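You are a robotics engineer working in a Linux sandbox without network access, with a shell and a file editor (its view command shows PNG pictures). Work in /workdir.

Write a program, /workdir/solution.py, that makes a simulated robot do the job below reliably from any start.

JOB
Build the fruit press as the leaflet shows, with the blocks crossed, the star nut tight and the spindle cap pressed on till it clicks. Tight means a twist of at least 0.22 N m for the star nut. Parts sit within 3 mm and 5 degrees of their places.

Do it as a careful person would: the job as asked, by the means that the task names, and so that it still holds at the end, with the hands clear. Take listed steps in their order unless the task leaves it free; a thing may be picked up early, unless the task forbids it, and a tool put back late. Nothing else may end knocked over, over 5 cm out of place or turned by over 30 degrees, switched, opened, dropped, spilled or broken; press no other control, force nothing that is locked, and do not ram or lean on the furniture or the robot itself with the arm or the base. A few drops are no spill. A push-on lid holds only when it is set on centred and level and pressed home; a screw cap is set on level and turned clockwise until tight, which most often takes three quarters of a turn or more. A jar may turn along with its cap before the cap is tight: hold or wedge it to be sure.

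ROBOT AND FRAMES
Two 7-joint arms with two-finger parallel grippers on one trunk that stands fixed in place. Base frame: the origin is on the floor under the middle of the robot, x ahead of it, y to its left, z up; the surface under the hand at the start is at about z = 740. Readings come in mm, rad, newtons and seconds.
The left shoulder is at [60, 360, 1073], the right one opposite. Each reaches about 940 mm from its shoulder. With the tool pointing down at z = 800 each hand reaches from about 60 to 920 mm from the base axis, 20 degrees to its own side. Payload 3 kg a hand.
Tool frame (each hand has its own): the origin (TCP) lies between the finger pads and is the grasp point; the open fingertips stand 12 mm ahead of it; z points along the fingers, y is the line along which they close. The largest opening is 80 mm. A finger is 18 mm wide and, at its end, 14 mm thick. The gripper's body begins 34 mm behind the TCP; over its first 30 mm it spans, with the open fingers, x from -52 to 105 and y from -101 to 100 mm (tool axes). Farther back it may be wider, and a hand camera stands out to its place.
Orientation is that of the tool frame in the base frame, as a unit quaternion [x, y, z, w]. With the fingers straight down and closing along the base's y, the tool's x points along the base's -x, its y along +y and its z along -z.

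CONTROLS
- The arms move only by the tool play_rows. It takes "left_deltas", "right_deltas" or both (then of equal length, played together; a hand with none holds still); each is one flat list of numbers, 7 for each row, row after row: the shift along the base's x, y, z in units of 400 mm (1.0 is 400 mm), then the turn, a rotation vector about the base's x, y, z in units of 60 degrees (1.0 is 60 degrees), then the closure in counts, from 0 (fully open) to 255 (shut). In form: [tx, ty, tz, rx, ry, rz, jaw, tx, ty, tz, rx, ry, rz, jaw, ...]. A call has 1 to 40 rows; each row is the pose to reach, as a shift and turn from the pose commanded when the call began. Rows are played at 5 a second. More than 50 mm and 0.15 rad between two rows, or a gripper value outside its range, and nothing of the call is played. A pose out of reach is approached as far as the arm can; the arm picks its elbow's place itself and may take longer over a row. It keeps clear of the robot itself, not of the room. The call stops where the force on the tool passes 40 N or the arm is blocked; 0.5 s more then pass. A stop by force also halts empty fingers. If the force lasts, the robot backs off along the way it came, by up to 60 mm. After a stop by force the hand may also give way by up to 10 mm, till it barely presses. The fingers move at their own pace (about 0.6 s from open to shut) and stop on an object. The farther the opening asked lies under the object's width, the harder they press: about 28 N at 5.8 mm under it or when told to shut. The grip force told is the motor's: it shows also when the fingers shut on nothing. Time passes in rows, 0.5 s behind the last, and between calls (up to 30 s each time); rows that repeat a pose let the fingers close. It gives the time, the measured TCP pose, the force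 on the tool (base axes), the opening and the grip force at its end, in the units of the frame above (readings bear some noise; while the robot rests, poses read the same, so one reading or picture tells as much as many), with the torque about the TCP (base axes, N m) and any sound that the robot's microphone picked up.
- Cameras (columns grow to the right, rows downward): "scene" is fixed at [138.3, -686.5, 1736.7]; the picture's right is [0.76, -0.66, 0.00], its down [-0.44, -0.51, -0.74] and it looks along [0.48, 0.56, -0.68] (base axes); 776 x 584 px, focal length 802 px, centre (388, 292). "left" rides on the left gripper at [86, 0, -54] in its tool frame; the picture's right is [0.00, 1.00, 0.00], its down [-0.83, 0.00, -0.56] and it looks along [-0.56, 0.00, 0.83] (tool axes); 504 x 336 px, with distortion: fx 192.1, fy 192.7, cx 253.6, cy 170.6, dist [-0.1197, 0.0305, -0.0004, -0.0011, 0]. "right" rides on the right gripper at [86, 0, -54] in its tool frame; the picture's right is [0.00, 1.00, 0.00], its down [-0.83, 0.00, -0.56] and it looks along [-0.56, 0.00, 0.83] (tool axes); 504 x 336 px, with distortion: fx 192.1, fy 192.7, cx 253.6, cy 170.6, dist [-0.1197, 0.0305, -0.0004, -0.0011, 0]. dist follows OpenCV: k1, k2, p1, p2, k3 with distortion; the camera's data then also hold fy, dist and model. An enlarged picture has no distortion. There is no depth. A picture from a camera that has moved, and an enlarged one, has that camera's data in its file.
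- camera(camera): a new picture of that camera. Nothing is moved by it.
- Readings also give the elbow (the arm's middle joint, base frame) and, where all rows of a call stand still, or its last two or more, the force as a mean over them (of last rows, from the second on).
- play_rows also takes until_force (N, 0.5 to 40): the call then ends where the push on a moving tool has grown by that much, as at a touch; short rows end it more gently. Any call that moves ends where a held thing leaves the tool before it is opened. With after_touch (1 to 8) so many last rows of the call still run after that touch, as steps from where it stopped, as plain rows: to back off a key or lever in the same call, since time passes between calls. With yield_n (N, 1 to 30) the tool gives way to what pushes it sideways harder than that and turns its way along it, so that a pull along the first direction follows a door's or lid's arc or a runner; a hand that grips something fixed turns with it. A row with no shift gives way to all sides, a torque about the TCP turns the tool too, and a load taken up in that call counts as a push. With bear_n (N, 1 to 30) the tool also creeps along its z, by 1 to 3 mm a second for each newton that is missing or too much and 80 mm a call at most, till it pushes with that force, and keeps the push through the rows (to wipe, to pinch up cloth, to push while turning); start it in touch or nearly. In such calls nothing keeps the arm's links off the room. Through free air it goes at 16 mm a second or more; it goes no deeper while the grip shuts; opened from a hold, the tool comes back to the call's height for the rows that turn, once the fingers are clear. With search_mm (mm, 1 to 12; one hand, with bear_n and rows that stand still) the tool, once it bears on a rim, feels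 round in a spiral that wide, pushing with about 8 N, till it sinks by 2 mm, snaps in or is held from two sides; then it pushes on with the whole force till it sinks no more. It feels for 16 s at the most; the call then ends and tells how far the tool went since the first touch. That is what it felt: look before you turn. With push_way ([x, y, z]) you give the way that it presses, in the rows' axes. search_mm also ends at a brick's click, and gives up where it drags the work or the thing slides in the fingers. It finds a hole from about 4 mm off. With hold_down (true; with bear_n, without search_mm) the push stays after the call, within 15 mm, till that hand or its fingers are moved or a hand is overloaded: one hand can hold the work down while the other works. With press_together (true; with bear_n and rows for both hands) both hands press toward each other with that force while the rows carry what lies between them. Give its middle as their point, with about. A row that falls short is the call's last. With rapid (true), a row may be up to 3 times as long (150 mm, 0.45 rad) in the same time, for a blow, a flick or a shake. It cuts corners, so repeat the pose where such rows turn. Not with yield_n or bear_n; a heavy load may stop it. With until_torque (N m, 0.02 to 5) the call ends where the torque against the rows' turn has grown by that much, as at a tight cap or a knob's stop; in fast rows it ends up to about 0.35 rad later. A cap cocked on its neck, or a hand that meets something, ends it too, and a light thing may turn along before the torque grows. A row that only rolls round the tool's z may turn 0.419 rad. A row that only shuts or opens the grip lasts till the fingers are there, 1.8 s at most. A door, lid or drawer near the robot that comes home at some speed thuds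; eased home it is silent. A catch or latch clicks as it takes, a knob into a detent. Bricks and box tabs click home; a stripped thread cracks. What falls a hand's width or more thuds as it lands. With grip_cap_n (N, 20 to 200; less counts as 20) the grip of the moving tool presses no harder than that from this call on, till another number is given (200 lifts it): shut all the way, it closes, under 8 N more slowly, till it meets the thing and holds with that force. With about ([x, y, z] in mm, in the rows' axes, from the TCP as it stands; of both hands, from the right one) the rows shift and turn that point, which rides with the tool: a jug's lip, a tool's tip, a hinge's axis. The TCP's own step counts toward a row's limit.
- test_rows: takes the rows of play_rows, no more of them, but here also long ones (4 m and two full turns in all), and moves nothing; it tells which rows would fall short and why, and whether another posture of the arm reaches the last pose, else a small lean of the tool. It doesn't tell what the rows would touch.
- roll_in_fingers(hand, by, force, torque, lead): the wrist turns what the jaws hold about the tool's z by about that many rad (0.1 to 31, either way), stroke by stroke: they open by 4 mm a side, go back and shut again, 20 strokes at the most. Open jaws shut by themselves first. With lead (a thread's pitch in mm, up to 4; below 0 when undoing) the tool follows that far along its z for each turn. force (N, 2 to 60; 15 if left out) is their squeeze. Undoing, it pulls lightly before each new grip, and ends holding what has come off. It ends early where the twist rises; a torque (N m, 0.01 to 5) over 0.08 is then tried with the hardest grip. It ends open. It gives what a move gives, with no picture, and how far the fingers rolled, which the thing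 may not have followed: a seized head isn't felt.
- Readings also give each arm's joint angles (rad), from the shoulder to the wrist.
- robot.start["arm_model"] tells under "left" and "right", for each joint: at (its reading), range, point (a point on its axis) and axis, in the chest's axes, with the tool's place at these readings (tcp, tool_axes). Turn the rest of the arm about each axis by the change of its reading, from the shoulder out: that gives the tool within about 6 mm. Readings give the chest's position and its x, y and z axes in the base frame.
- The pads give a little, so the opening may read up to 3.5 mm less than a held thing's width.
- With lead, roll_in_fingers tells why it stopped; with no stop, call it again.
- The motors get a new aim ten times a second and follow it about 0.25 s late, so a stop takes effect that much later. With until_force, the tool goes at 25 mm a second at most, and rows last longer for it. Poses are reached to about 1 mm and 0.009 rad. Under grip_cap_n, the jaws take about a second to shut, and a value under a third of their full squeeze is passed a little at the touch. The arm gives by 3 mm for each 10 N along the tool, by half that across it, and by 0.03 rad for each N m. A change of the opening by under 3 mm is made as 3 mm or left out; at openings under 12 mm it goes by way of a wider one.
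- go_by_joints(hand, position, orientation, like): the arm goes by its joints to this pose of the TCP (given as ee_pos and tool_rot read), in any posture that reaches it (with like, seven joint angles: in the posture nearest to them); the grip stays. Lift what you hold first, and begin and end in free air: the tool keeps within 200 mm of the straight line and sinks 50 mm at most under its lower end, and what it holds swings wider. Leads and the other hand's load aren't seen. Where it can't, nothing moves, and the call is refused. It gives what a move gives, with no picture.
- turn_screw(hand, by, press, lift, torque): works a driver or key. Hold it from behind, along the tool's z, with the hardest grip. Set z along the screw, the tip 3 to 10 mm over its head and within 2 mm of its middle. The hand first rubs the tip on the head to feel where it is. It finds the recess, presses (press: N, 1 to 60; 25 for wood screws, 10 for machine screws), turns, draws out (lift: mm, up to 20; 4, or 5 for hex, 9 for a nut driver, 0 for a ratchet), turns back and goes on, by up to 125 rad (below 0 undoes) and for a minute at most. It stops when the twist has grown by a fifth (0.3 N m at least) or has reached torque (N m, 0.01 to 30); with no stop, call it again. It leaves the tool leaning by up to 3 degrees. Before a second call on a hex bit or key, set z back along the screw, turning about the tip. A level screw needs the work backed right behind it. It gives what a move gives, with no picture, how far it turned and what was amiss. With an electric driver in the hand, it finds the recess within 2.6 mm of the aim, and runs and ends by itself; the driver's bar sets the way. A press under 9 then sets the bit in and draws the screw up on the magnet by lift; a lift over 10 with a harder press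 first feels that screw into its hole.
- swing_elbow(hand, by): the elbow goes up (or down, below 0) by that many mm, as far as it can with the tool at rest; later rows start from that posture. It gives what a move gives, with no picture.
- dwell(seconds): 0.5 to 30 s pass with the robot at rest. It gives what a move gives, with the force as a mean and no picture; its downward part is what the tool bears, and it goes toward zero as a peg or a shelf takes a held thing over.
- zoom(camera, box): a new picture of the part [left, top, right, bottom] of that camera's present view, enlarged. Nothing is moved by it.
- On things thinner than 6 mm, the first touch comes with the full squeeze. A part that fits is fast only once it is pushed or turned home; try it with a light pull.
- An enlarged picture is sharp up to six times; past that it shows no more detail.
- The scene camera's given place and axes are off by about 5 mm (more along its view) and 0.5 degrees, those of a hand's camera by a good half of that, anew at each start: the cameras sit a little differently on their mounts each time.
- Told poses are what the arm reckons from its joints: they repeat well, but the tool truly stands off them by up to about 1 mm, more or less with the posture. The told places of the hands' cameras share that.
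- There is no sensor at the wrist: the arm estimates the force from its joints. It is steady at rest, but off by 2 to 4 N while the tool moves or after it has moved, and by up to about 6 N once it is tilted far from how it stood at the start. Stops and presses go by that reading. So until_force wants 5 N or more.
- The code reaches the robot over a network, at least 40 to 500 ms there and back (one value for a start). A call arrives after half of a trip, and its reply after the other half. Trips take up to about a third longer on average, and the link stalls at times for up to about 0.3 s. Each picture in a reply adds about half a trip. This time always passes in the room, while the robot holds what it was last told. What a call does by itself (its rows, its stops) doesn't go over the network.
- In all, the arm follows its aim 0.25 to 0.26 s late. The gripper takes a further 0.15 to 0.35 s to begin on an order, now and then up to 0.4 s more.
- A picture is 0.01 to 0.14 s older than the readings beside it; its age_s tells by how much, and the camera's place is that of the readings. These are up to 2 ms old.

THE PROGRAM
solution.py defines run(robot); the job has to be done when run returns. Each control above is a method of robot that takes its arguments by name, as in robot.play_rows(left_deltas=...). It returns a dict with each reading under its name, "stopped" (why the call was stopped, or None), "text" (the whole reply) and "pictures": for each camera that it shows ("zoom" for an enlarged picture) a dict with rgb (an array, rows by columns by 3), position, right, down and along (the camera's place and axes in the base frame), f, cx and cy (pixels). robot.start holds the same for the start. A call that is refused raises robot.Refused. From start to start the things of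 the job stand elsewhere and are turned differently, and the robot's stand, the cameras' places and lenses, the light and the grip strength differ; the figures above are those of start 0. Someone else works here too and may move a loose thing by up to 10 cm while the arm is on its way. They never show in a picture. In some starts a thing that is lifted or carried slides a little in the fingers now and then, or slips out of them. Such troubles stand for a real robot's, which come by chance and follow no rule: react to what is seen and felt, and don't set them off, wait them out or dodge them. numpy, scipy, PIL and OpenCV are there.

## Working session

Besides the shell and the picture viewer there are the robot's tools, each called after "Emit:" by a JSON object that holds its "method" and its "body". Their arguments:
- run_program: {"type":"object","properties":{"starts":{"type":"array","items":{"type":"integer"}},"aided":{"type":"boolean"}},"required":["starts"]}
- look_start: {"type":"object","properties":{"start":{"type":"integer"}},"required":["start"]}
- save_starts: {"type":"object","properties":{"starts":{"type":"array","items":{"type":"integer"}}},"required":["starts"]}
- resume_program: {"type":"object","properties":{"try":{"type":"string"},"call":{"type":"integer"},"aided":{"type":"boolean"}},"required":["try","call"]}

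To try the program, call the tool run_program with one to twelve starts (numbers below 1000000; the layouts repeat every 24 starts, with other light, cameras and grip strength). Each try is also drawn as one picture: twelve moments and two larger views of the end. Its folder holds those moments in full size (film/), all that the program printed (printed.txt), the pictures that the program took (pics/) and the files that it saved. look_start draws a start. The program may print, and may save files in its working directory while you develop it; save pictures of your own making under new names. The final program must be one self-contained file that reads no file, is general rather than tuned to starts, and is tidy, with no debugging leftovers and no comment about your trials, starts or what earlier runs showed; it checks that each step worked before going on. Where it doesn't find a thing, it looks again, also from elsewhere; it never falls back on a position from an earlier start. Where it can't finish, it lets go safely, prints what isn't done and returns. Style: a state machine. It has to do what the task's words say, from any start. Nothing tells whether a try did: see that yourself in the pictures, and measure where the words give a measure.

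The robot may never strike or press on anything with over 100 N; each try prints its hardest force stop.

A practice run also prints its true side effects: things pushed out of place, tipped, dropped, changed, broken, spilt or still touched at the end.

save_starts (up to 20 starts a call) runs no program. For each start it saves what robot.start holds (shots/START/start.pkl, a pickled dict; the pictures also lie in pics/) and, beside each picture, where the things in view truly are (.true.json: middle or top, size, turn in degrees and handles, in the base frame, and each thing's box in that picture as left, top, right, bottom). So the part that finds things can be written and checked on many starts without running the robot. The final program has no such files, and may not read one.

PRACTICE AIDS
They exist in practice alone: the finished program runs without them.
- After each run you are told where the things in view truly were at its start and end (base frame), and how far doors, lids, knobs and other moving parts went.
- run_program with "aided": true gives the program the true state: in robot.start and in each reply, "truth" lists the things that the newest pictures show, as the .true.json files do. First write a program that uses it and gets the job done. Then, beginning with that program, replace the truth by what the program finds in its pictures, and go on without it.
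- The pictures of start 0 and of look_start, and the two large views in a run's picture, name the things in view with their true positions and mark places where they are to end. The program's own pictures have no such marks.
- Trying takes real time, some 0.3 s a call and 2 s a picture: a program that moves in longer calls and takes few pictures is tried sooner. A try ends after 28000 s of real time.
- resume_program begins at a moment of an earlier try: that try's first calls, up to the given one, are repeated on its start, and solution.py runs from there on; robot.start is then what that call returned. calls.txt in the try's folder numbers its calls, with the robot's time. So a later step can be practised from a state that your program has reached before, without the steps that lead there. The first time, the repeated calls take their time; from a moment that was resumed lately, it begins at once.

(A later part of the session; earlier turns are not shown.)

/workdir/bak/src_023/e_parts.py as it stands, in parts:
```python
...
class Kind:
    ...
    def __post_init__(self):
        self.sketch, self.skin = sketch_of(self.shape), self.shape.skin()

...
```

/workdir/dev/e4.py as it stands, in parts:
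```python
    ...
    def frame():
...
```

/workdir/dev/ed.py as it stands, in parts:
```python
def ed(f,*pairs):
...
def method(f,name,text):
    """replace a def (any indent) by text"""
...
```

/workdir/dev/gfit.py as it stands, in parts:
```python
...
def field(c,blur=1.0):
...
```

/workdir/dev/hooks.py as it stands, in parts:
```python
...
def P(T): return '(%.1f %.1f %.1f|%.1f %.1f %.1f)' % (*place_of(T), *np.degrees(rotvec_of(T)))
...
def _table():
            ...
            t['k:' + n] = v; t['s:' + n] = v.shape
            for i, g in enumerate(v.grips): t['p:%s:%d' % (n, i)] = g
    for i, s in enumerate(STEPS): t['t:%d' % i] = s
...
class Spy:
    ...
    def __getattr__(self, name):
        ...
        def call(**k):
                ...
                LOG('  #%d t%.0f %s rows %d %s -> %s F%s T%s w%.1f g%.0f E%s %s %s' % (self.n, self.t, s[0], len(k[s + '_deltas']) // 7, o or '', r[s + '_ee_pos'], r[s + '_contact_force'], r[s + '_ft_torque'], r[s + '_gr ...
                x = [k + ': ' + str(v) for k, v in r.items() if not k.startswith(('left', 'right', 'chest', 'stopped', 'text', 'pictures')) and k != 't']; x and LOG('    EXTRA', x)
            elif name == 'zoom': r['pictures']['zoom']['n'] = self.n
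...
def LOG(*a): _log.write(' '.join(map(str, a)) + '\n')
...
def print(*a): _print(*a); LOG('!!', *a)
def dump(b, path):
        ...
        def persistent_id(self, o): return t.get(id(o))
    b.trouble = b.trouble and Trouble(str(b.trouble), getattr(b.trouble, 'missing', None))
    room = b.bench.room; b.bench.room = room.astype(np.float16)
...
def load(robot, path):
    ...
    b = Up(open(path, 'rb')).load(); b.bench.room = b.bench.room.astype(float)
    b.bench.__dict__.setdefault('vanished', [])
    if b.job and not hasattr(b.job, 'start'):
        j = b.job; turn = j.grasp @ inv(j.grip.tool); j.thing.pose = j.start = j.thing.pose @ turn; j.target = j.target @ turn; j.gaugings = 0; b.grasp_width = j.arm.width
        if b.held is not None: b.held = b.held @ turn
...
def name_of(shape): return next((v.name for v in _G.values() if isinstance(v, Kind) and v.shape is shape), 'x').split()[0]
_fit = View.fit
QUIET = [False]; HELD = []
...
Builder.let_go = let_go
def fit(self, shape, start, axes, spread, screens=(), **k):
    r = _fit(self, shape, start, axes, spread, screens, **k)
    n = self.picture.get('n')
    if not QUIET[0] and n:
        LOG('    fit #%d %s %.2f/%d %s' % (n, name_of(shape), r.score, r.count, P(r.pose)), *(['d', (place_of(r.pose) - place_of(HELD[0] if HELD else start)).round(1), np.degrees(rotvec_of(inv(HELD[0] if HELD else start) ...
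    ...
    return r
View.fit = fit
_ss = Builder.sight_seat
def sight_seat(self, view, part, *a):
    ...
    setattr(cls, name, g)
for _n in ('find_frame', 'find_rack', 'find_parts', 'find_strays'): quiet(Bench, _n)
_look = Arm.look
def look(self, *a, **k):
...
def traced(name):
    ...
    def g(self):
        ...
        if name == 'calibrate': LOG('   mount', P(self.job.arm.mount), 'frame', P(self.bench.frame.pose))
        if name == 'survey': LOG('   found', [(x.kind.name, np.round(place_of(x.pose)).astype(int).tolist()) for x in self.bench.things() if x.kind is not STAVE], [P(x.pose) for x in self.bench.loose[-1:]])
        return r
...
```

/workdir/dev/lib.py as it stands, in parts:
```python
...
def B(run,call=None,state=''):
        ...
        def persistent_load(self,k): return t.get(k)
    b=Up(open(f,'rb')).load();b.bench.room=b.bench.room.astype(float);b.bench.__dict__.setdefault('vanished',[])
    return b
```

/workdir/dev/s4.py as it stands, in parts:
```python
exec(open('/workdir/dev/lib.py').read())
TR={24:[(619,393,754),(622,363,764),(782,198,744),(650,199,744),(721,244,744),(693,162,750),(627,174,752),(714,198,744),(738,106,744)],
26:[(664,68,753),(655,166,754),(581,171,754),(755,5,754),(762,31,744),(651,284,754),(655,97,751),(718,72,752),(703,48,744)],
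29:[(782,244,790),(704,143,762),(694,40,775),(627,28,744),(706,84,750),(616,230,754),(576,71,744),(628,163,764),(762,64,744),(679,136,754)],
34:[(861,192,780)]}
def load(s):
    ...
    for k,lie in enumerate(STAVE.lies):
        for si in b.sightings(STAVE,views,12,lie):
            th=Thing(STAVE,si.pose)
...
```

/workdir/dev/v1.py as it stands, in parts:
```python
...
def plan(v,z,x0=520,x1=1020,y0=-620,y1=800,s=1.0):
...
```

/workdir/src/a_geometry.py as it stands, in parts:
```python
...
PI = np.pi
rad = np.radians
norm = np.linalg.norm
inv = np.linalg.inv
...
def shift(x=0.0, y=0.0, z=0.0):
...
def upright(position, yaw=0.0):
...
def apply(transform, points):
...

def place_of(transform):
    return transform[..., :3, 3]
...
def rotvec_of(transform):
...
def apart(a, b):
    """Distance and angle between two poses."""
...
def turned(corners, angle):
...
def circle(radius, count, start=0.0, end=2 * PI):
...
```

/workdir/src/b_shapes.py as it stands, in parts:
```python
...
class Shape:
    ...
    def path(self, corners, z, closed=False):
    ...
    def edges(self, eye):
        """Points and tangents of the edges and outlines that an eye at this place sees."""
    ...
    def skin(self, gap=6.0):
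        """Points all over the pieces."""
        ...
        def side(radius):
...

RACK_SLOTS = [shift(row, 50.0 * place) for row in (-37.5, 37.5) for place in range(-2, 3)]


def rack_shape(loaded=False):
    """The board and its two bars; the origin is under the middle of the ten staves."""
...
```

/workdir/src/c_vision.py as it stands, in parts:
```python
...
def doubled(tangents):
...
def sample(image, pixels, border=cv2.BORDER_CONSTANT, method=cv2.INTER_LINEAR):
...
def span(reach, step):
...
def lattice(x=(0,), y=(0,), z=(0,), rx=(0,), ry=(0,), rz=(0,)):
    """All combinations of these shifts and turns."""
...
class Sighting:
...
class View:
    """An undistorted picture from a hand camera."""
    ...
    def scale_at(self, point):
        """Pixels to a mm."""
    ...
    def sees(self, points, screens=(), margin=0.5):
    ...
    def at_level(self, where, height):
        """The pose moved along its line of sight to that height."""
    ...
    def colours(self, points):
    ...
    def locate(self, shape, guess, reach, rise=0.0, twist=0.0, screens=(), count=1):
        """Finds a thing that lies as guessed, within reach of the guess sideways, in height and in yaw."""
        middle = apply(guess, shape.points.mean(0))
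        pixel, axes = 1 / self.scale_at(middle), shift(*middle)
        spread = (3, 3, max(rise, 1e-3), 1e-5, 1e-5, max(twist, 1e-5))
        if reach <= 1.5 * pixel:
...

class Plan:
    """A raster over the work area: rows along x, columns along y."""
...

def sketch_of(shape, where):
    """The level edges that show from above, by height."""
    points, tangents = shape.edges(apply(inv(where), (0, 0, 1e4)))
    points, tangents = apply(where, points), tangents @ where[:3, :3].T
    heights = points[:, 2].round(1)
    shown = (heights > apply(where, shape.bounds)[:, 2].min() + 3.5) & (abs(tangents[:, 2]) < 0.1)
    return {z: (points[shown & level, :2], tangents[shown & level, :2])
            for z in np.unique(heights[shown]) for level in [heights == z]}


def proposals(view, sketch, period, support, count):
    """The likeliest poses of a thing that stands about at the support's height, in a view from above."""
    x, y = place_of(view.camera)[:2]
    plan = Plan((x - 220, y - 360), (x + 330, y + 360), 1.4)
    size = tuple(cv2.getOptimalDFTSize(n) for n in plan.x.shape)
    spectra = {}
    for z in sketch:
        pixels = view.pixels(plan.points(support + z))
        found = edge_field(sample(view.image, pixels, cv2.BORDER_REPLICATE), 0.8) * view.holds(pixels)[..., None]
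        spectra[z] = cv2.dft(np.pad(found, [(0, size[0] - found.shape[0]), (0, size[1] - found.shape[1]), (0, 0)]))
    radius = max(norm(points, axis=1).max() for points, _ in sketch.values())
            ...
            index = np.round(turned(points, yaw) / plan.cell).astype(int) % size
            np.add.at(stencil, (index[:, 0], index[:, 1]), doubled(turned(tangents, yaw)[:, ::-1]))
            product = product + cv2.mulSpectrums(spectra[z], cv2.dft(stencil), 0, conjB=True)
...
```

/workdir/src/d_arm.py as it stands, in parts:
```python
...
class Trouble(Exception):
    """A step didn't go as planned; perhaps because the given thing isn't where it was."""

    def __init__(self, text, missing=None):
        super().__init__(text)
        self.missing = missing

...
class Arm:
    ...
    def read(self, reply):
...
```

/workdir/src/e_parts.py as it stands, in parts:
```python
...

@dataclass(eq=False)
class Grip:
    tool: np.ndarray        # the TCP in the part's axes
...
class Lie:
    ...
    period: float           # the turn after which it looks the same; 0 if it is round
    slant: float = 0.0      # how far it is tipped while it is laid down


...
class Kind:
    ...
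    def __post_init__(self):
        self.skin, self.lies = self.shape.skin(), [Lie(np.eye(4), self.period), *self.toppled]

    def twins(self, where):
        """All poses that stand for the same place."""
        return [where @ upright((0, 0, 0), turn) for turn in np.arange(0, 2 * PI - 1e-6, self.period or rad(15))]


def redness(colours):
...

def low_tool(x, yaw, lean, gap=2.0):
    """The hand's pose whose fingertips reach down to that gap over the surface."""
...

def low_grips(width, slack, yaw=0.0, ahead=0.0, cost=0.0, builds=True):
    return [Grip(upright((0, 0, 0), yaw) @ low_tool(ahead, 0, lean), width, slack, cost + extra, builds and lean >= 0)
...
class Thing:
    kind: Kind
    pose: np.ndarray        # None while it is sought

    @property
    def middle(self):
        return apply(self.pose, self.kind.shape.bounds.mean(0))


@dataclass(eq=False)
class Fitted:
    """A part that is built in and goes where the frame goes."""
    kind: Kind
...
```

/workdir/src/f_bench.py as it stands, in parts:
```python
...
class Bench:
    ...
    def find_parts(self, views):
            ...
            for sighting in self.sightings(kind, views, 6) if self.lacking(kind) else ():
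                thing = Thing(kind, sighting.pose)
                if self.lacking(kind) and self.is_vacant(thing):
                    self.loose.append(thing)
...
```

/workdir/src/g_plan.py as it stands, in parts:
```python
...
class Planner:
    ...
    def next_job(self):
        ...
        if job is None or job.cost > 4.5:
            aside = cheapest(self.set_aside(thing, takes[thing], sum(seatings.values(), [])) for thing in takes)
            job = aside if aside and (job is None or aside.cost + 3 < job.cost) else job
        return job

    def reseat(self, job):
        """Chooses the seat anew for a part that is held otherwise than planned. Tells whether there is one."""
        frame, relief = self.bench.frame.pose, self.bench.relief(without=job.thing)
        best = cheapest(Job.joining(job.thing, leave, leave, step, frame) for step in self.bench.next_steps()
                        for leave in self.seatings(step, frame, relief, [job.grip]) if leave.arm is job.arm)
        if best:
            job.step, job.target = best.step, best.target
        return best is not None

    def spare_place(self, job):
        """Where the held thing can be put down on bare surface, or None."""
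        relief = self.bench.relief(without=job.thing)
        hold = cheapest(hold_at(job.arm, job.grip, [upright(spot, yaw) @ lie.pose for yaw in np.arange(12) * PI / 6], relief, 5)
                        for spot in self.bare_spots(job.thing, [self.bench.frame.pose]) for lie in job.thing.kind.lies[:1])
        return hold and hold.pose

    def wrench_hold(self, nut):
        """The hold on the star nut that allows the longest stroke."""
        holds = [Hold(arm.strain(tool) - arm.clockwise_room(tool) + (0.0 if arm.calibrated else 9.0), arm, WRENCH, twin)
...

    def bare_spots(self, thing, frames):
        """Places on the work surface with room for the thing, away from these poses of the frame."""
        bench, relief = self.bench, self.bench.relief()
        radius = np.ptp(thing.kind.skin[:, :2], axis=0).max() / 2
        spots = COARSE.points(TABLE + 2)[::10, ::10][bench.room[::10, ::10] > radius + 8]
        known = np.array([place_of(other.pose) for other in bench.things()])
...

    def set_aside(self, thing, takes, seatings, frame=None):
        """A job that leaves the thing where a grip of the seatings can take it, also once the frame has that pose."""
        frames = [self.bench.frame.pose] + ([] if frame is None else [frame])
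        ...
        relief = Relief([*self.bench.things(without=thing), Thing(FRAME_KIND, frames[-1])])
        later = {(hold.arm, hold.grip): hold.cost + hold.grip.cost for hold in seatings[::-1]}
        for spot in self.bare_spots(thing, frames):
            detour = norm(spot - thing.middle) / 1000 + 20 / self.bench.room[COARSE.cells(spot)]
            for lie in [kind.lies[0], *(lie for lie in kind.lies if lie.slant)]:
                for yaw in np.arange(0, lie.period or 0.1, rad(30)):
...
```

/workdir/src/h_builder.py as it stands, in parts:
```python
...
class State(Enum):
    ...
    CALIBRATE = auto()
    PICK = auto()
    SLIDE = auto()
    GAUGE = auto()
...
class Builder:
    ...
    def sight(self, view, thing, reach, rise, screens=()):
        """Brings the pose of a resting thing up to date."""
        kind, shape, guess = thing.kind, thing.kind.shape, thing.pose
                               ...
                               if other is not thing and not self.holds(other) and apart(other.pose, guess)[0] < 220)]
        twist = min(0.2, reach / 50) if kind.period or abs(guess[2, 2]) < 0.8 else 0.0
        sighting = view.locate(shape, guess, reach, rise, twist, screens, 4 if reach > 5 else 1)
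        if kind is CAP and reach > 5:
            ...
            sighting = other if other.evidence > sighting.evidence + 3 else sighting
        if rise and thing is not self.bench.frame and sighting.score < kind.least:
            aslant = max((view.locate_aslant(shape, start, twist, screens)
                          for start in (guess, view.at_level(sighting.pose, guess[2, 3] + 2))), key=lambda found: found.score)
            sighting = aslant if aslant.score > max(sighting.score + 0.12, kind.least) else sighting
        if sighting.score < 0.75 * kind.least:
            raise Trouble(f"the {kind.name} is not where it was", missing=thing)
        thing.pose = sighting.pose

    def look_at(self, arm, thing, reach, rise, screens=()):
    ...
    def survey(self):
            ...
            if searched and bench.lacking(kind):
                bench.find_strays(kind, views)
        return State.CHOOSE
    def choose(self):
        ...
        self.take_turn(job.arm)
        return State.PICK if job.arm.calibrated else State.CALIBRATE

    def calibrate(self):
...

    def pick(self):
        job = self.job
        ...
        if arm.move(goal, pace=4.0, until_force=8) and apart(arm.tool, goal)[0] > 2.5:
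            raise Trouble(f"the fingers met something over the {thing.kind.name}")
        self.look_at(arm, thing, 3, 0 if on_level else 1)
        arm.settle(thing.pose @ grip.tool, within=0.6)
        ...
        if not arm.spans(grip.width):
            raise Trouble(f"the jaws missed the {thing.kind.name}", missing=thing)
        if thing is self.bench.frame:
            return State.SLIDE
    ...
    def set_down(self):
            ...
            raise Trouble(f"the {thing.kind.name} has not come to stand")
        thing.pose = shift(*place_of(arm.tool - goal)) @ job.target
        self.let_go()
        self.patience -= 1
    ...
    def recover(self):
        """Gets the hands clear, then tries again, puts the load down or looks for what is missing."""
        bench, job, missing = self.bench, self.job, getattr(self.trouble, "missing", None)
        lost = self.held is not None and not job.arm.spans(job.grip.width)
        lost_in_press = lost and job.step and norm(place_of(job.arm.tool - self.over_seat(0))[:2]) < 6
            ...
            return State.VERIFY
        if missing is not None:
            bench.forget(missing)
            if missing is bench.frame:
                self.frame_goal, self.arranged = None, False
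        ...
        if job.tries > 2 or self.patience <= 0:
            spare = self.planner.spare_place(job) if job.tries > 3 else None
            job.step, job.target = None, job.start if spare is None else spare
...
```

```bash
cd /workdir; export OMP_NUM_THREADS=1 OPENBLAS_NUM_THREADS=1; cat > /tmp/e5.py <<'E'
import sys; sys.path.insert(0,'/workdir/dev')
from ed import *
ed('a','''def place_of(transform):''','''def stepped(transform, axes, step):
    """The pose after a shift and a turn, given in those axes."""
    return axes @ pose(step[:3], step[3:]) @ inv(axes) @ transform


def place_of(transform):''')
method('c','sweep','''
    def agreement(self, shape, guess, axes, steps, screens, blur):
        """How well the shape lies on edges when the guess is moved by each of the steps."""
        points, tangents = self.edges_of(shape, guess, screens)
        scores = np.zeros(len(steps))
        if len(points) < 8:
            return scores
        few = np.linspace(0, len(points) - 1, min(len(points), 300)).astype(int)
        points, tangents = points[few], tangents[few]
        turns, groups = np.unique(steps[:, 3:], axis=0, return_inverse=True)
        for group, turn in enumerate(turns):
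            chosen, swung = groups.ravel() == group, stepped(guess, axes, (0, 0, 0, *turn))
            moved = apply(swung, points) + (steps[chosen, :3] @ axes[:3, :3].T)[:, None]
            found = sample(self.directions(blur), self.pixels(moved))
            scores[chosen] = (found * doubled(self.ways(points, tangents, swung))).sum((1, 2))
        return scores
''')
for n in ('fit','search','locate','locate_aslant'): method('c',n,'')
ed('c','''class Plan:''','''def sweep(views, shape, guess, axes, steps, screens=(), blur=1.0, count=1):
    """Of the guess moved by each step, the distinct poses that lie best on edges."""
    scores = sum(view.agreement(shape, guess, axes, steps, screens, blur) for view in views) - 1e-6 * norm(steps, axis=1)
    poses, outlines = [], []
    for step in steps[np.argsort(-scores)[:60 * count - 59]]:
        where = stepped(guess, axes, step)
        outline = np.vstack([view.pixels(apply(where, shape.points)) for view in views])
        if len(poses) < count and all(norm(outline - other, axis=1).max() > 5 * blur for other in outlines):
            poses.append(where)
            outlines.append(outline)
    return poses


def fit(views, shape, start, axes, spread, screens=(), reaches=(3, 2, 2)):
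    """The pose near the start whose edges lie on those of the pictures; spread says how freely it may move."""
    seen = [(view, points, tangents) for view in views
            for points, tangents in [view.edges_of(shape, start, screens)] if len(points) >= 8]
    if not seen:
        return Sighting(start, 0.0)

    def pixels_at(amounts):
        return [view.pixels(apply(stepped(start, axes, amounts), points)) for view, points, _ in seen]

    def misses(amounts):
        return ((np.vstack(pixels_at(amounts)) - np.vstack(pixels)) * across).sum(1) - offsets

    change = np.zeros(6)
    for reach in reaches:
        pixels = pixels_at(change)
        ways = [view.ways(points, tangents, stepped(start, axes, change)) for view, points, tangents in seen]
        across = turned(np.vstack(ways), PI / 2)
        offsets, strength = np.hstack([view.nearest_edges(at, way, reach) for (view, _, _), at, way in zip(seen, pixels, ways)])
        slopes = np.stack([(misses(change + 1e-4 * way) - misses(change)) / 1e-4 for way in np.eye(6)], axis=1)
        for _ in range(4):
            miss = misses(change)
            weights = np.minimum(strength / 15, 1) / (1 + (miss / (0.25 * reach)) ** 2) / 0.7 ** 2
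            change -= np.linalg.solve(slopes.T @ (slopes * weights[:, None]) + np.diag(np.power(spread, -2.0)),
                                      slopes.T @ (weights * miss) + change / np.square(spread))
    directions = np.vstack([sample(view.directions(1.0), at[None])[0] for (view, _, _), at in zip(seen, pixels_at(change))])
    shown = (abs(misses(change)) < 1.2) & (strength > 0) & ((directions * doubled(np.vstack(ways))).sum(1) > 0.05)
    facing = across * np.sign((np.vstack([at - at.mean(0) for at in pixels]) * across).sum(1, keepdims=True))
    sides = [facing @ way > 0.75 for way in circle(1.0, 12)]
    closure = min((shown[side].mean() for side in sides if side.sum() >= 6), default=0.0)
    return Sighting(stepped(start, axes, change), float(shown.mean()), len(shown), float(closure))


def search(views, shape, guess, axes, steps, spread, screens=(), count=3):
    """The best of the fits that begin at the guess itself and at the likeliest steps from it."""
    starts = [guess, *sweep(views, shape, guess, axes, steps, screens, 1.5, count)]
    return max((fit(views, shape, start, axes, spread, screens) for start in starts), key=lambda found: found.evidence)


def locate(view, shape, guess, reach, rise=0.0, twist=0.0, screens=(), count=1):
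    """Finds a thing that lies as guessed, within reach of the guess sideways, in height and in yaw."""
    middle = apply(guess, shape.bounds.mean(0) if twist else (0, 0, 0))
    pixel, axes = 1 / view.scale_at(apply(guess, shape.points.mean(0))), shift(*middle)
    unmoved = fit([view], shape, guess, axes, (3, 3, max(rise, 1e-3), 1e-5, 1e-5, max(twist, 1e-5)), screens)
    if reach <= 1.5 * pixel:
        return unmoved
    step, size = max(reach / 10, pixel), norm((apply(guess, shape.points) - middle)[:, :2], axis=1).max()
    steps = lattice(span(reach, step), span(reach, step), span(rise, 2.5 * step), rz=span(twist, 1.5 * step / size))
    nearer = (2.5 * step if step > 1.5 * pixel else 0.0, min(rise, 6 * step), min(twist, 3 * step / size))
    found = [locate(view, shape, where, *nearer, screens)
             for where in sweep([view], shape, guess, axes, steps, screens, max(1.0, 0.5 * step / pixel), count)]
    return max([*found, unmoved], key=lambda sighting: sighting.score)


def pinpoint(views, shape, guess, twist, screens):
    """The pose near the guess, tipped in any way, on which several views agree."""
    steps = lattice(span(4, 2), span(4, 2), span(18, 3), span(0.45, 0.09), span(0.45, 0.09), span(twist / 2, 0.1))
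    spread, found = (3, 3, 3, 0.1, 0.1, 0.1), []
    for view in views:
        level = locate(view, shape, guess, 15, 0, twist, screens, 3).pose
        axes = pose(apply(level, shape.bounds.mean(0)), rotvec_of(view.camera))
        found.append(fit(views, shape, search(views, shape, level, axes, steps, spread, screens).pose, axes, spread, screens))
    return max(found, key=lambda sighting: sighting.evidence)


class Plan:''')
ed('c','''    middle = apply(guess, shape.bounds.mean(0) if twist else (0, 0, 0))
    pixel, axes = 1 / view.scale_at(apply(guess, shape.points.mean(0))), shift(*middle)
''','''    middle = apply(guess, shape.points.mean(0))
    pixel, axes = 1 / view.scale_at(middle), shift(*middle)
''')
method('c','sketch_of','''
def sketch_of(shape, where):
    """Edge points and their tangents by height: level edges that show from above, and plumb ones of a slender thing."""
    points, tangents = shape.edges(apply(inv(where), (0, 0, 1e4)))
    points, tangents, bounds = apply(where, points), tangents @ where[:3, :3].T, apply(where, shape.bounds)
    heights = points[:, 2].round(1)
    shown = (heights > bounds[:, 2].min() + 3.5) & (abs(tangents[:, 2]) < 0.1)
    sketch = {z: (points[shown & level, :2], tangents[shown & level, :2]) for z in np.unique(heights[shown]) for level in [heights == z]}
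    if np.ptp(bounds[:, 2]) > 2 * np.ptp(bounds[:, :2]):
        corners = np.unique(bounds[:, :2], axis=0)
        sketch.update({z: (np.repeat(corners, 8, axis=0), None) for z in np.arange(7.0, bounds[:, 2].max() - 5, 12)})
    return sketch
''')
ed('c','''    spectra = {}
    for z in sketch:
''','''    plumb, spectra = doubled(np.dstack([plan.y - y, plan.x - x])).astype(np.float32), {}
    for z, (_, tangents) in sketch.items():
''','''        spectra[z] = cv2.dft''','''        if tangents is None:
            found = np.dstack([(found * plumb).sum(2), np.zeros_like(found[..., 0])])
        spectra[z] = cv2.dft''','''doubled(turned(tangents, yaw)[:, ::-1]))''','''(1, 0) if tangents is None else doubled(turned(tangents, yaw)[:, ::-1]))''')
import re,glob
for f in glob.glob('/workdir/src/[f-h]*.py'):
    s=open(f).read()
    s=re.sub(r'\b(view|own|across)\.locate\(',r'locate(\1, ',s)
    s=re.sub(r'\b(view|own|across)\.(fit|search)\(',r'\2([\1], ',s)
    open(f,'w').write(s)
method('f','sightings','''
    def sightings(self, kind, views, count, lie=None, least=None):
        """Where things of this kind seem to rest in that lie, the likeliest first."""
        relief, found, lie = self.relief(), [], lie or kind.lies[0]
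        sketch, highest = sketch_of(kind.shape, lie.pose), BOARD + (3 if least is None else 23)
        for view in views:
            for spot in proposals(view, sketch, lie.period, TABLE + 5, count):
                support = BOARD if kind is FULL_RACK else max(relief.height(place_of(spot)), TABLE + 2)
                guess, screens = view.at_level(spot, support) @ lie.pose, self.screens(place_of(spot))
                if support > highest or view.sees(apply(guess, kind.shape.points), screens).mean() < 0.6:
                    continue
                sighting = locate(view, kind.shape, guess, 4, 8, 0.08 if lie.period else 0, screens)
                if kind.tint is None or kind.tint(view.colours(apply(sighting.pose, kind.spots))):
                    sighting.pose = view.at_level(sighting.pose @ inv(lie.pose), support) @ lie.pose
                    found.append(sighting)
        return sorted((sighting for sighting in found if sighting.score >= (least or kind.least)), key=lambda s: -s.score)
''')
method('f','credit','''
    def is_paler_than_rack(self, thing, views):
        points = apply(thing.pose, thing.kind.skin)
        top = points[points[:, 2] > points[:, 2].max() - 0.5]
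        top, rack = (top + top.mean(0)) / 2, apply(self.rack.pose, RACK_SPOTS)
        ratios = [np.median(view.colours(top)[:, 1]) / np.median(view.colours(rack[view.sees(rack)])[:, 1] + 1)
                  for view in views if view.sees(top).all() and view.sees(rack).mean() > 0.3]
        return np.median(ratios or 9.0) > 1.35

    def credit(self, thing, views):
        """How well the thing's whole outline shows in the best two views; less where one was sought in vain."""
        middle = thing.middle
        found = [locate(view, thing.kind.shape, thing.pose, 4, 0, 0.05, self.screens(middle))
                 for view in views if view.holds(view.pixels(middle))]
        merits = sorted((sighting.score + sighting.closure) / 2 for sighting in found
                        if sighting.count > 0.5 * max(other.count for other in found))
        doubts = sum(other.kind is thing.kind and norm(other.middle - middle) < 15 for other in self.vanished)
        return np.mean(merits[-2:] or 0.0) - 0.15 * doubts
''')
method('f','find_strays','''
    def find_stray(self, kind, views):
        """Finds a part that may have fallen, toppled or come to lean on something."""
        things = [Thing(kind, sighting.pose) for lie in kind.lies for sighting in self.sightings(kind, views, 10, lie, 0.4)]
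        things = [thing for thing in things if self.is_vacant(thing)]
        if kind is STAVE:
            things += [thing for slot in RACK_SLOTS for thing in [Thing(kind, self.rack.pose @ slot)]
                       if all(norm(other.middle - thing.middle) > 20 for other in self.loose)]
            things = [thing for thing in things if self.is_paler_than_rack(thing, views)]
        credits = [self.credit(thing, views) for thing in things]
        if max(credits, default=0.0) > 0.45:
            self.loose.append(things[np.argmax(credits)])
            self.loose[-1].doubtful = True
''')
ed('f','''                thing = Thing(kind, sighting.pose)
''','''                thing = Thing(kind, sighting.pose, doubtful=bool(self.vanished))
''')
ed('b','''def rack_shape(''','''RACK_SPOTS = np.array([(row, y, 20.0) for row in (-37.5, 37.5) for y in (-75, -25, 25, 75)])


def rack_shape(''')
s=open('/workdir/src/b_shapes.py').read().replace('range(-2, 3)]\n\n\nRACK_SPOTS','range(-2, 3)]\nRACK_SPOTS');open('/workdir/src/b_shapes.py','w').write(s)
ed('e','''    pose: np.ndarray        # None while it is sought
''','''    pose: np.ndarray        # None while it is sought
    doubtful: bool = False  # it may be tipped, or not be there at all
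    shunned: list = field(default_factory=list)     # poses of the hand that failed to take it
''','''    slant: float = 0.0      # how far it is tipped while it is laid down
''','''    slant: float = 0.0      # how far it is tipped while it is laid down
''','''        self.skin, self.lies = self.shape.skin(), [Lie(np.eye(4), self.period), *self.toppled]
''','''        self.skin, self.lies = self.shape.skin(), [Lie(np.eye(4), self.period), *self.toppled]
        self.shifting_grips = []        # which only serve to move it while it lies toppled
        for lie in self.toppled:
            length, width, height = np.ptp(apply(lie.pose, self.shape.bounds), axis=0)
            self.shifting_grips += [Grip(inv(lie.pose) @ low_tool(x, yaw, rad(lean), max(1.5, height - 20)), width, 12, 1.0, False)
                                    for x in (0, -25)[:1 + (length > 60)] for yaw in (0, PI) for lean in (0, 25)]
''')
s=open('/workdir/src/e_parts.py').read();a=s.index('def low_tool');b=s.index('def low_grips');t=s[a:b];s=s[:a]+s[b:];s=s.replace('@dataclass(eq=False)\nclass Lie',t+'@dataclass(eq=False)\nclass Lie');open('/workdir/src/e_parts.py','w').write(s)
# ---- plan
method('g','holds','''
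    def holds(self, twins, relief, grips, low=0.0, high=HOVER, shunned=()):
        found = []
        for grip in grips:
            fresh = [twin for twin in twins if all(apart(twin @ grip.tool, tool)[1] > 0.2 for tool in shunned)]
            found += [hold_at(arm, grip, fresh, relief, low, high) for arm in self.arms if fresh]
        return sorted(filter(None, found), key=lambda hold: hold.cost + hold.grip.cost)
''')
method('g','takes','''
    def takes(self, thing, grips=None):
        twins = thing.kind.twins(thing.pose) + (STAVE.twins(thing.pose @ STAVE_REVERSED) if thing.kind is STAVE else [])
        return self.holds(twins, self.bench.relief(without=thing), grips or thing.kind.grips, shunned=thing.shunned)
''')
ed('g','''            aside = cheapest(self.set_aside(thing, takes[thing], sum(seatings.values(), [])) for thing in takes)
            job = aside if aside and (job is None or aside.cost + 3 < job.cost) else job
        return job
''','''            aside = cheapest(self.set_aside(thing, takes[thing], sum(seatings.values(), [])) for thing in takes)
            job = aside if aside and (job is None or aside.cost + 3 < job.cost) else job
        return job or cheapest(self.into_the_open(thing) for thing in takes if any(seatings.values()))

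    def into_the_open(self, thing):
        """A job that moves a toppled thing, as it lies, to where there is room to raise it."""
        kind = thing.kind
        if thing.pose[2, 2] < 0.8 and kind.toppled:
            raising = [Hold(0.0, arm, grip, None) for arm in self.arms for grip in kind.grips]
            return self.set_aside(thing, self.takes(thing, kind.shifting_grips), raising, lies=kind.toppled)
        return None
''','''    def set_aside(self, thing, takes, seatings, frame=None):
        """A job that leaves the thing where a grip of the seatings can take it, also once the frame has that pose."""''',
'''    def set_aside(self, thing, takes, sequels, frame=None, lies=None):
        """A job that leaves the thing where a hold like one of the sequels can take it, also once the frame has that pose."""''',
'for hold in seatings[::-1]}','for hold in sequels[::-1]}',
'''            for lie in [kind.lies[0], *(lie for lie in kind.lies if lie.slant)]:''','''            for lie in lies or [kind.lies[0], *(lie for lie in kind.lies if lie.slant)]:''',
'''        for spot in self.bare_spots(thing, frames):
            detour''','''        radius = max(np.ptp(apply(lie.pose, kind.skin)[:, :2], axis=0).max() / 2 for lie in lies or kind.lies[:1])
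        for spot in self.bare_spots(radius, frames):
            detour''',
'''    def bare_spots(self, thing, frames):
        """Places on the work surface with room for the thing, away from these poses of the frame."""
        bench, relief = self.bench, self.bench.relief()
        radius = np.ptp(thing.kind.skin[:, :2], axis=0).max() / 2
''','''    def bare_spots(self, radius, frames):
        """Places on the work surface with that much room, away from these poses of the frame."""
        bench, relief = self.bench, self.bench.relief()
''')
method('g','spare_place','''
    def spare_place(self, job):
        """Where the held thing can be put down on bare surface, or None."""
        relief, kind = self.bench.relief(without=job.thing), job.thing.kind
        places = [upright(spot, yaw) @ lie.pose for spot in self.bare_spots(45, [self.bench.frame.pose])
                  for yaw in np.arange(12) * PI / 6 for lie in kind.lies if norm((spot - place_of(job.target))[:2]) > 50]
        hold = hold_at(job.arm, job.grip, places, relief, 3) if places else None
        return hold and hold.pose
''')
# ---- builder
ed('h','''    PICK = auto()
''','''    EXAMINE = auto()
    PICK = auto()
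''','bench.find_strays(','bench.find_stray(')
s=open('/workdir/src/h_builder.py').read();a=s.index('        if rise and thing is not self.bench.frame');b=s.index('        if sighting.score < 0.75 * kind.least');s=s[:a]+s[b:];open('/workdir/src/h_builder.py','w').write(s)
ed('h','''        """Brings the pose of a resting thing up to date."""''','''        """Brings the pose of a resting thing up to date. Tells whether it shows as it should."""''',
'''        if sighting.score < 0.75 * kind.least:
            raise Trouble(f"the {kind.name} is not where it was", missing=thing)
        thing.pose = sighting.pose
''','''        if sighting.score < 0.75 * kind.least:
            raise Trouble(f"the {kind.name} doesn't show where it was", suspect=thing)
        thing.pose = sighting.pose
''','''        """Brings the pose of a resting thing up to date. Tells whether it shows as it should."""''','''        """Brings the pose of a resting thing up to date."""''',
'''        twist = min(0.2, reach / 50) if kind.period or abs(guess[2, 2]) < 0.8 else 0.0
''','''        twist = 0.0 if thing.is_round else min(0.2, reach / 50)
''',
'''        return State.PICK if job.arm.calibrated else State.CALIBRATE
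''','''        if not job.arm.calibrated:
            return State.CALIBRATE
        return State.EXAMINE if job.thing.doubtful else State.PICK
''','''    def pick(self):''','''    def examine(self):
        """Looks from three sides at a thing that may be tipped, or gone."""
        arm, thing = self.job.arm, self.job.thing
        shape, views = thing.kind.shape, []
        bounds = np.vstack([apply(thing.pose, shape.bounds) + margin for margin in (-30, 30)])
        for turn in rad([-180, -100, 0]):
            self.travel(arm, arm.vantage(thing.middle, arm.bearing(thing.middle) + arm.sense * turn, rad(8), 320))
            views.append(arm.look(bounds))
        sighting = pinpoint(views, shape, thing.pose, 0.0 if thing.is_round else 0.2, self.bench.screens(thing.middle, without=thing))
        if sighting.score + sighting.closure < 0.9:
            raise Trouble(f"the {thing.kind.name} is not there", missing=thing)
        thing.pose, thing.doubtful, thing.examined = levelled(sighting.pose), False, True
        return State.CHOOSE

    def pick(self):''',
'''            raise Trouble(f"the fingers met something over the {thing.kind.name}")
''','''            thing.shunned.append(goal)
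            raise Trouble(f"the fingers met something over the {thing.kind.name}", suspect=thing)
''','''            raise Trouble(f"the jaws missed the {thing.kind.name}", missing=thing)
''','''            raise Trouble(f"the jaws missed the {thing.kind.name}", suspect=thing)
''','''        thing.pose = shift(*place_of(arm.tool - goal)) @ job.target
''','''        thing.pose, thing.examined, thing.shunned = shift(*place_of(arm.tool - goal)) @ job.target, False, []
''','''        bench, job, missing = self.bench, self.job, getattr(self.trouble, "missing", None)
''','''        bench, job = self.bench, self.job
        suspect, missing = (getattr(self.trouble, name, None) for name in ("suspect", "missing"))
        if suspect is not None:
            suspect.doubtful = True
            if suspect is bench.frame or suspect.examined:
                missing = suspect
''','''        if missing is not None:
            bench.forget(missing)
''','''        if missing is not None:
            bench.forget(missing)
''')
ed('h','''        return State.EXAMINE if job.thing.doubtful else''','''        return State.EXAMINE if job.thing.doubtful and job.thing is not bench.frame else''')
ed('d','''    """A step didn't go as planned; perhaps because the given thing isn't where it was."""

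    def __init__(self, text, missing=None):
        super().__init__(text)
        self.missing = missing''','''    """A step didn't go as planned; perhaps because a thing lies otherwise than was thought, or is gone."""

    def __init__(self, text, suspect=None, missing=None):
        super().__init__(text)
        self.suspect, self.missing = suspect, missing''')
ed('e','''    shunned: list''','''    examined: bool = False  # from several sides, where it lies now
    shunned: list''','''        return apply(self.pose, self.kind.shape.bounds.mean(0))
''','''        return apply(self.pose, self.kind.shape.bounds.mean(0))

    @property
    def is_round(self):
        return not self.kind.period and abs(self.pose[2, 2]) > 0.8
''')
ed('h','''levelled(sighting.pose), False, True''','''sighting.pose, False, True''')
# ---- hooks
s=open('/workdir/dev/hooks.py').read()
s=s.replace("_fit = View.fit","_fit = fit").replace("""def fit(self, shape, start, axes, spread, screens=(), **k):
    r = _fit(self, shape, start, axes, spread, screens, **k)
    n = self.picture.get('n')
    if not QUIET[0] and n:""","""def fit(views, shape, start, axes, spread, screens=(), **k):
    r = _fit(views, shape, start, axes, spread, screens, **k); self = views[0]
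    n = self.picture.get('n'); key = (n, id(shape))
    if not QUIET[0] and n and (HELD or r.evidence > BEST.get(key, -1e9) + 1):
        BEST[key] = r.evidence""").replace("View.fit = fit\n","BEST = {}\n").replace("'find_strays'","'find_stray'")
s=s.replace("Trouble(str(b.trouble), getattr(b.trouble, 'missing', None))","Trouble(str(b.trouble), getattr(b.trouble, 'suspect', None), getattr(b.trouble, 'missing', None))")
s=s.replace("    b.bench.__dict__.setdefault('vanished', [])\n","    b.bench.__dict__.setdefault('vanished', [])\n    for x in b.bench.things(): x.__dict__.setdefault('shunned', [])\n")
s=s.replace("for i, g in enumerate(v.grips): t[","for i, g in enumerate(v.grips + v.shifting_grips): t[")
s=s.replace("if not k.startswith(('left', 'right', 'chest', 'stopped', 'text', 'pictures')) and k != 't']; x","if not k.startswith(('left', 'right', 'chest', 'stopped', 'text', 'pictures', 'truth')) and k != 't']; x")
s=s.replace("        if name == 'survey':","        if name == 'examine': LOG('   examined', P(self.job.thing.pose))\n        if name == 'survey':")
open('/workdir/dev/hooks.py','w').write(s)
s=open('/workdir/dev/lib.py').read()
s=s.replace("setdefault('vanished',[])","setdefault('vanished',[]);[x.__dict__.setdefault('shunned',[]) for x in b.bench.things()]").replace("enumerate(v.grips)","enumerate(v.grips+v.shifting_grips)")
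open('/workdir/dev/lib.py','w').write(s)
E
python /tmp/e5.py && dev/mk.sh; cat > dev/s5.py <<'E'
exec(open('/workdir/dev/s4.py').read().split("if __name__")[0])
for s in map(int,sys.argv[1:]):
    b,views,b0,old=load(s);t=time.time();cr=Bench.credit;L=[]
    def credit(self,th,v):
        x=cr(self,th,v);L.append((x,th));return x
    Bench.credit=credit;b.find_stray(STAVE,views);Bench.credit=cr;seen=[];out=[]
    for x,th in sorted(L,key=lambda p:-p[0]):
        if x<.42 or any(norm(th.middle-m)<12 for m in seen): continue
        seen.append(th.middle);out.append('%s%.2f %s'%('T' if min(norm(th.middle-t) for t in TR[s])<12 else '--',x,th.middle.round().astype(int)))
    print(s,len(L),'%.0fs'%(time.time()-t),'; '.join(out))
E
(python dev/s5.py 24 26 > /tmp/a.txt 2>&1 & python dev/s5.py 29 34 > /tmp/b.txt 2>&1; wait); cat /tmp/a.txt /tmp/b.txt
```

```text
24 155 37s T0.96 [784 198 746]; T0.89 [738 107 746]; T0.77 [623 364 764]; T0.74 [694 164 746]; T0.73 [723 244 746]; T0.69 [714 197 746]; T0.65 [620 394 754]; --0.60 [768 164 782]; --0.51 [610 388 764]; --0.51 [ 509 -237  746]; --0.48 [753 168 746]; --0.43 [710 167 782]
26 152 41s T0.87 [653 167 754]; T0.85 [755   8 746]; T0.82 [647 282 754]; T0.67 [717  76 746]; T0.65 [654  95 746]; T0.63 [660  67 746]; T0.61 [580 171 754]; --0.46 [969 169 782]; --0.46 [577 178 764]; --0.45 [ 977 -642  782]; T0.44 [765   1 756]; --0.43 [ 584 -384  756]; --0.42 [ 717 -149  782]
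29 145 41s --0.99 [704 134 754]; T0.89 [761  63 746]; T0.84 [705 151 754]; T0.82 [782 245 790]; T0.80 [711 140 764]; T0.71 [613 233 754]; T0.67 [707  89 746]; T0.65 [626 161 764]; T0.65 [679 139 754]; T0.60 [572  72 746]; --0.54 [646 129 754]; --0.46 [ 971 -635  782]
34 138 41s --0.51 [ 643 -193  764]; --0.48 [ 606 -158  746]; --0.45 [ 801 -104  756]; --0.45 [ 756 -105  756]; --0.45 [ 819 -103  756]; --0.45 [ 584 -183  756]; --0.45 [ 758 -107  782]; --0.45 [781 155 774]; --0.44 [ 669 -112  782]; --0.44 [ 587 -193  782]; --0.44 [ 589 -229  782]; --0.44 [ 805 -628  756]; --0.43 [ 821 -102  782]; --0.43 [ 588 -238  756]; --0.43 [711 158 782]; --0.43 [ 690 -393  756]; --0.42 [ 592 -288  782]; --0.42 [ 844 -102  782]; --0.42 [ 688 -111  782]
```

```bash
cd /workdir; wc -l src/*; ls runs | tail -20; ls dev
```

```text
  107 src/a_geometry.py
  281 src/b_shapes.py
  275 src/c_vision.py
  214 src/d_arm.py
  178 src/e_parts.py
  170 src/f_bench.py
  217 src/g_plan.py
  507 src/h_builder.py
 1949 total
023_start24
023_start25
023_start26
023_start27
023_start28
023_start29
023_start30
023_start31
023_start32
023_start33
023_start34
023_start35
024_start33
025_start33
026_start24
026_start26
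026_start29
026_start30
026_start33
026_start35
base.py
bench0.pkl
bench1.pkl
bench3.pkl
bench9.pkl
c1.py
c2.py
det.pkl
e1.py
e2.py
e3.py
e4.py
ed.py
f.sh
g1.pkl
g1.py
g2.pkl
g2.py
g3.py
g4.pkl
g4.py
g5.py
g6.py
gfit.py
hooks.py
k1.py
k2.py
leaf.png
lib.py
m.png
m2.png
mk.sh
mont.py
p1.py
p2.py
post.pkl
s.sh
s2.py
s3.py
s4.py
s5.py
show.py
st1.py
stitch.py
t.py
tools.py
v1.py
v2.py
v3.py
v4.py
v5.py
x1.py
x2.py
x3.py
x4.py
x5.py
```

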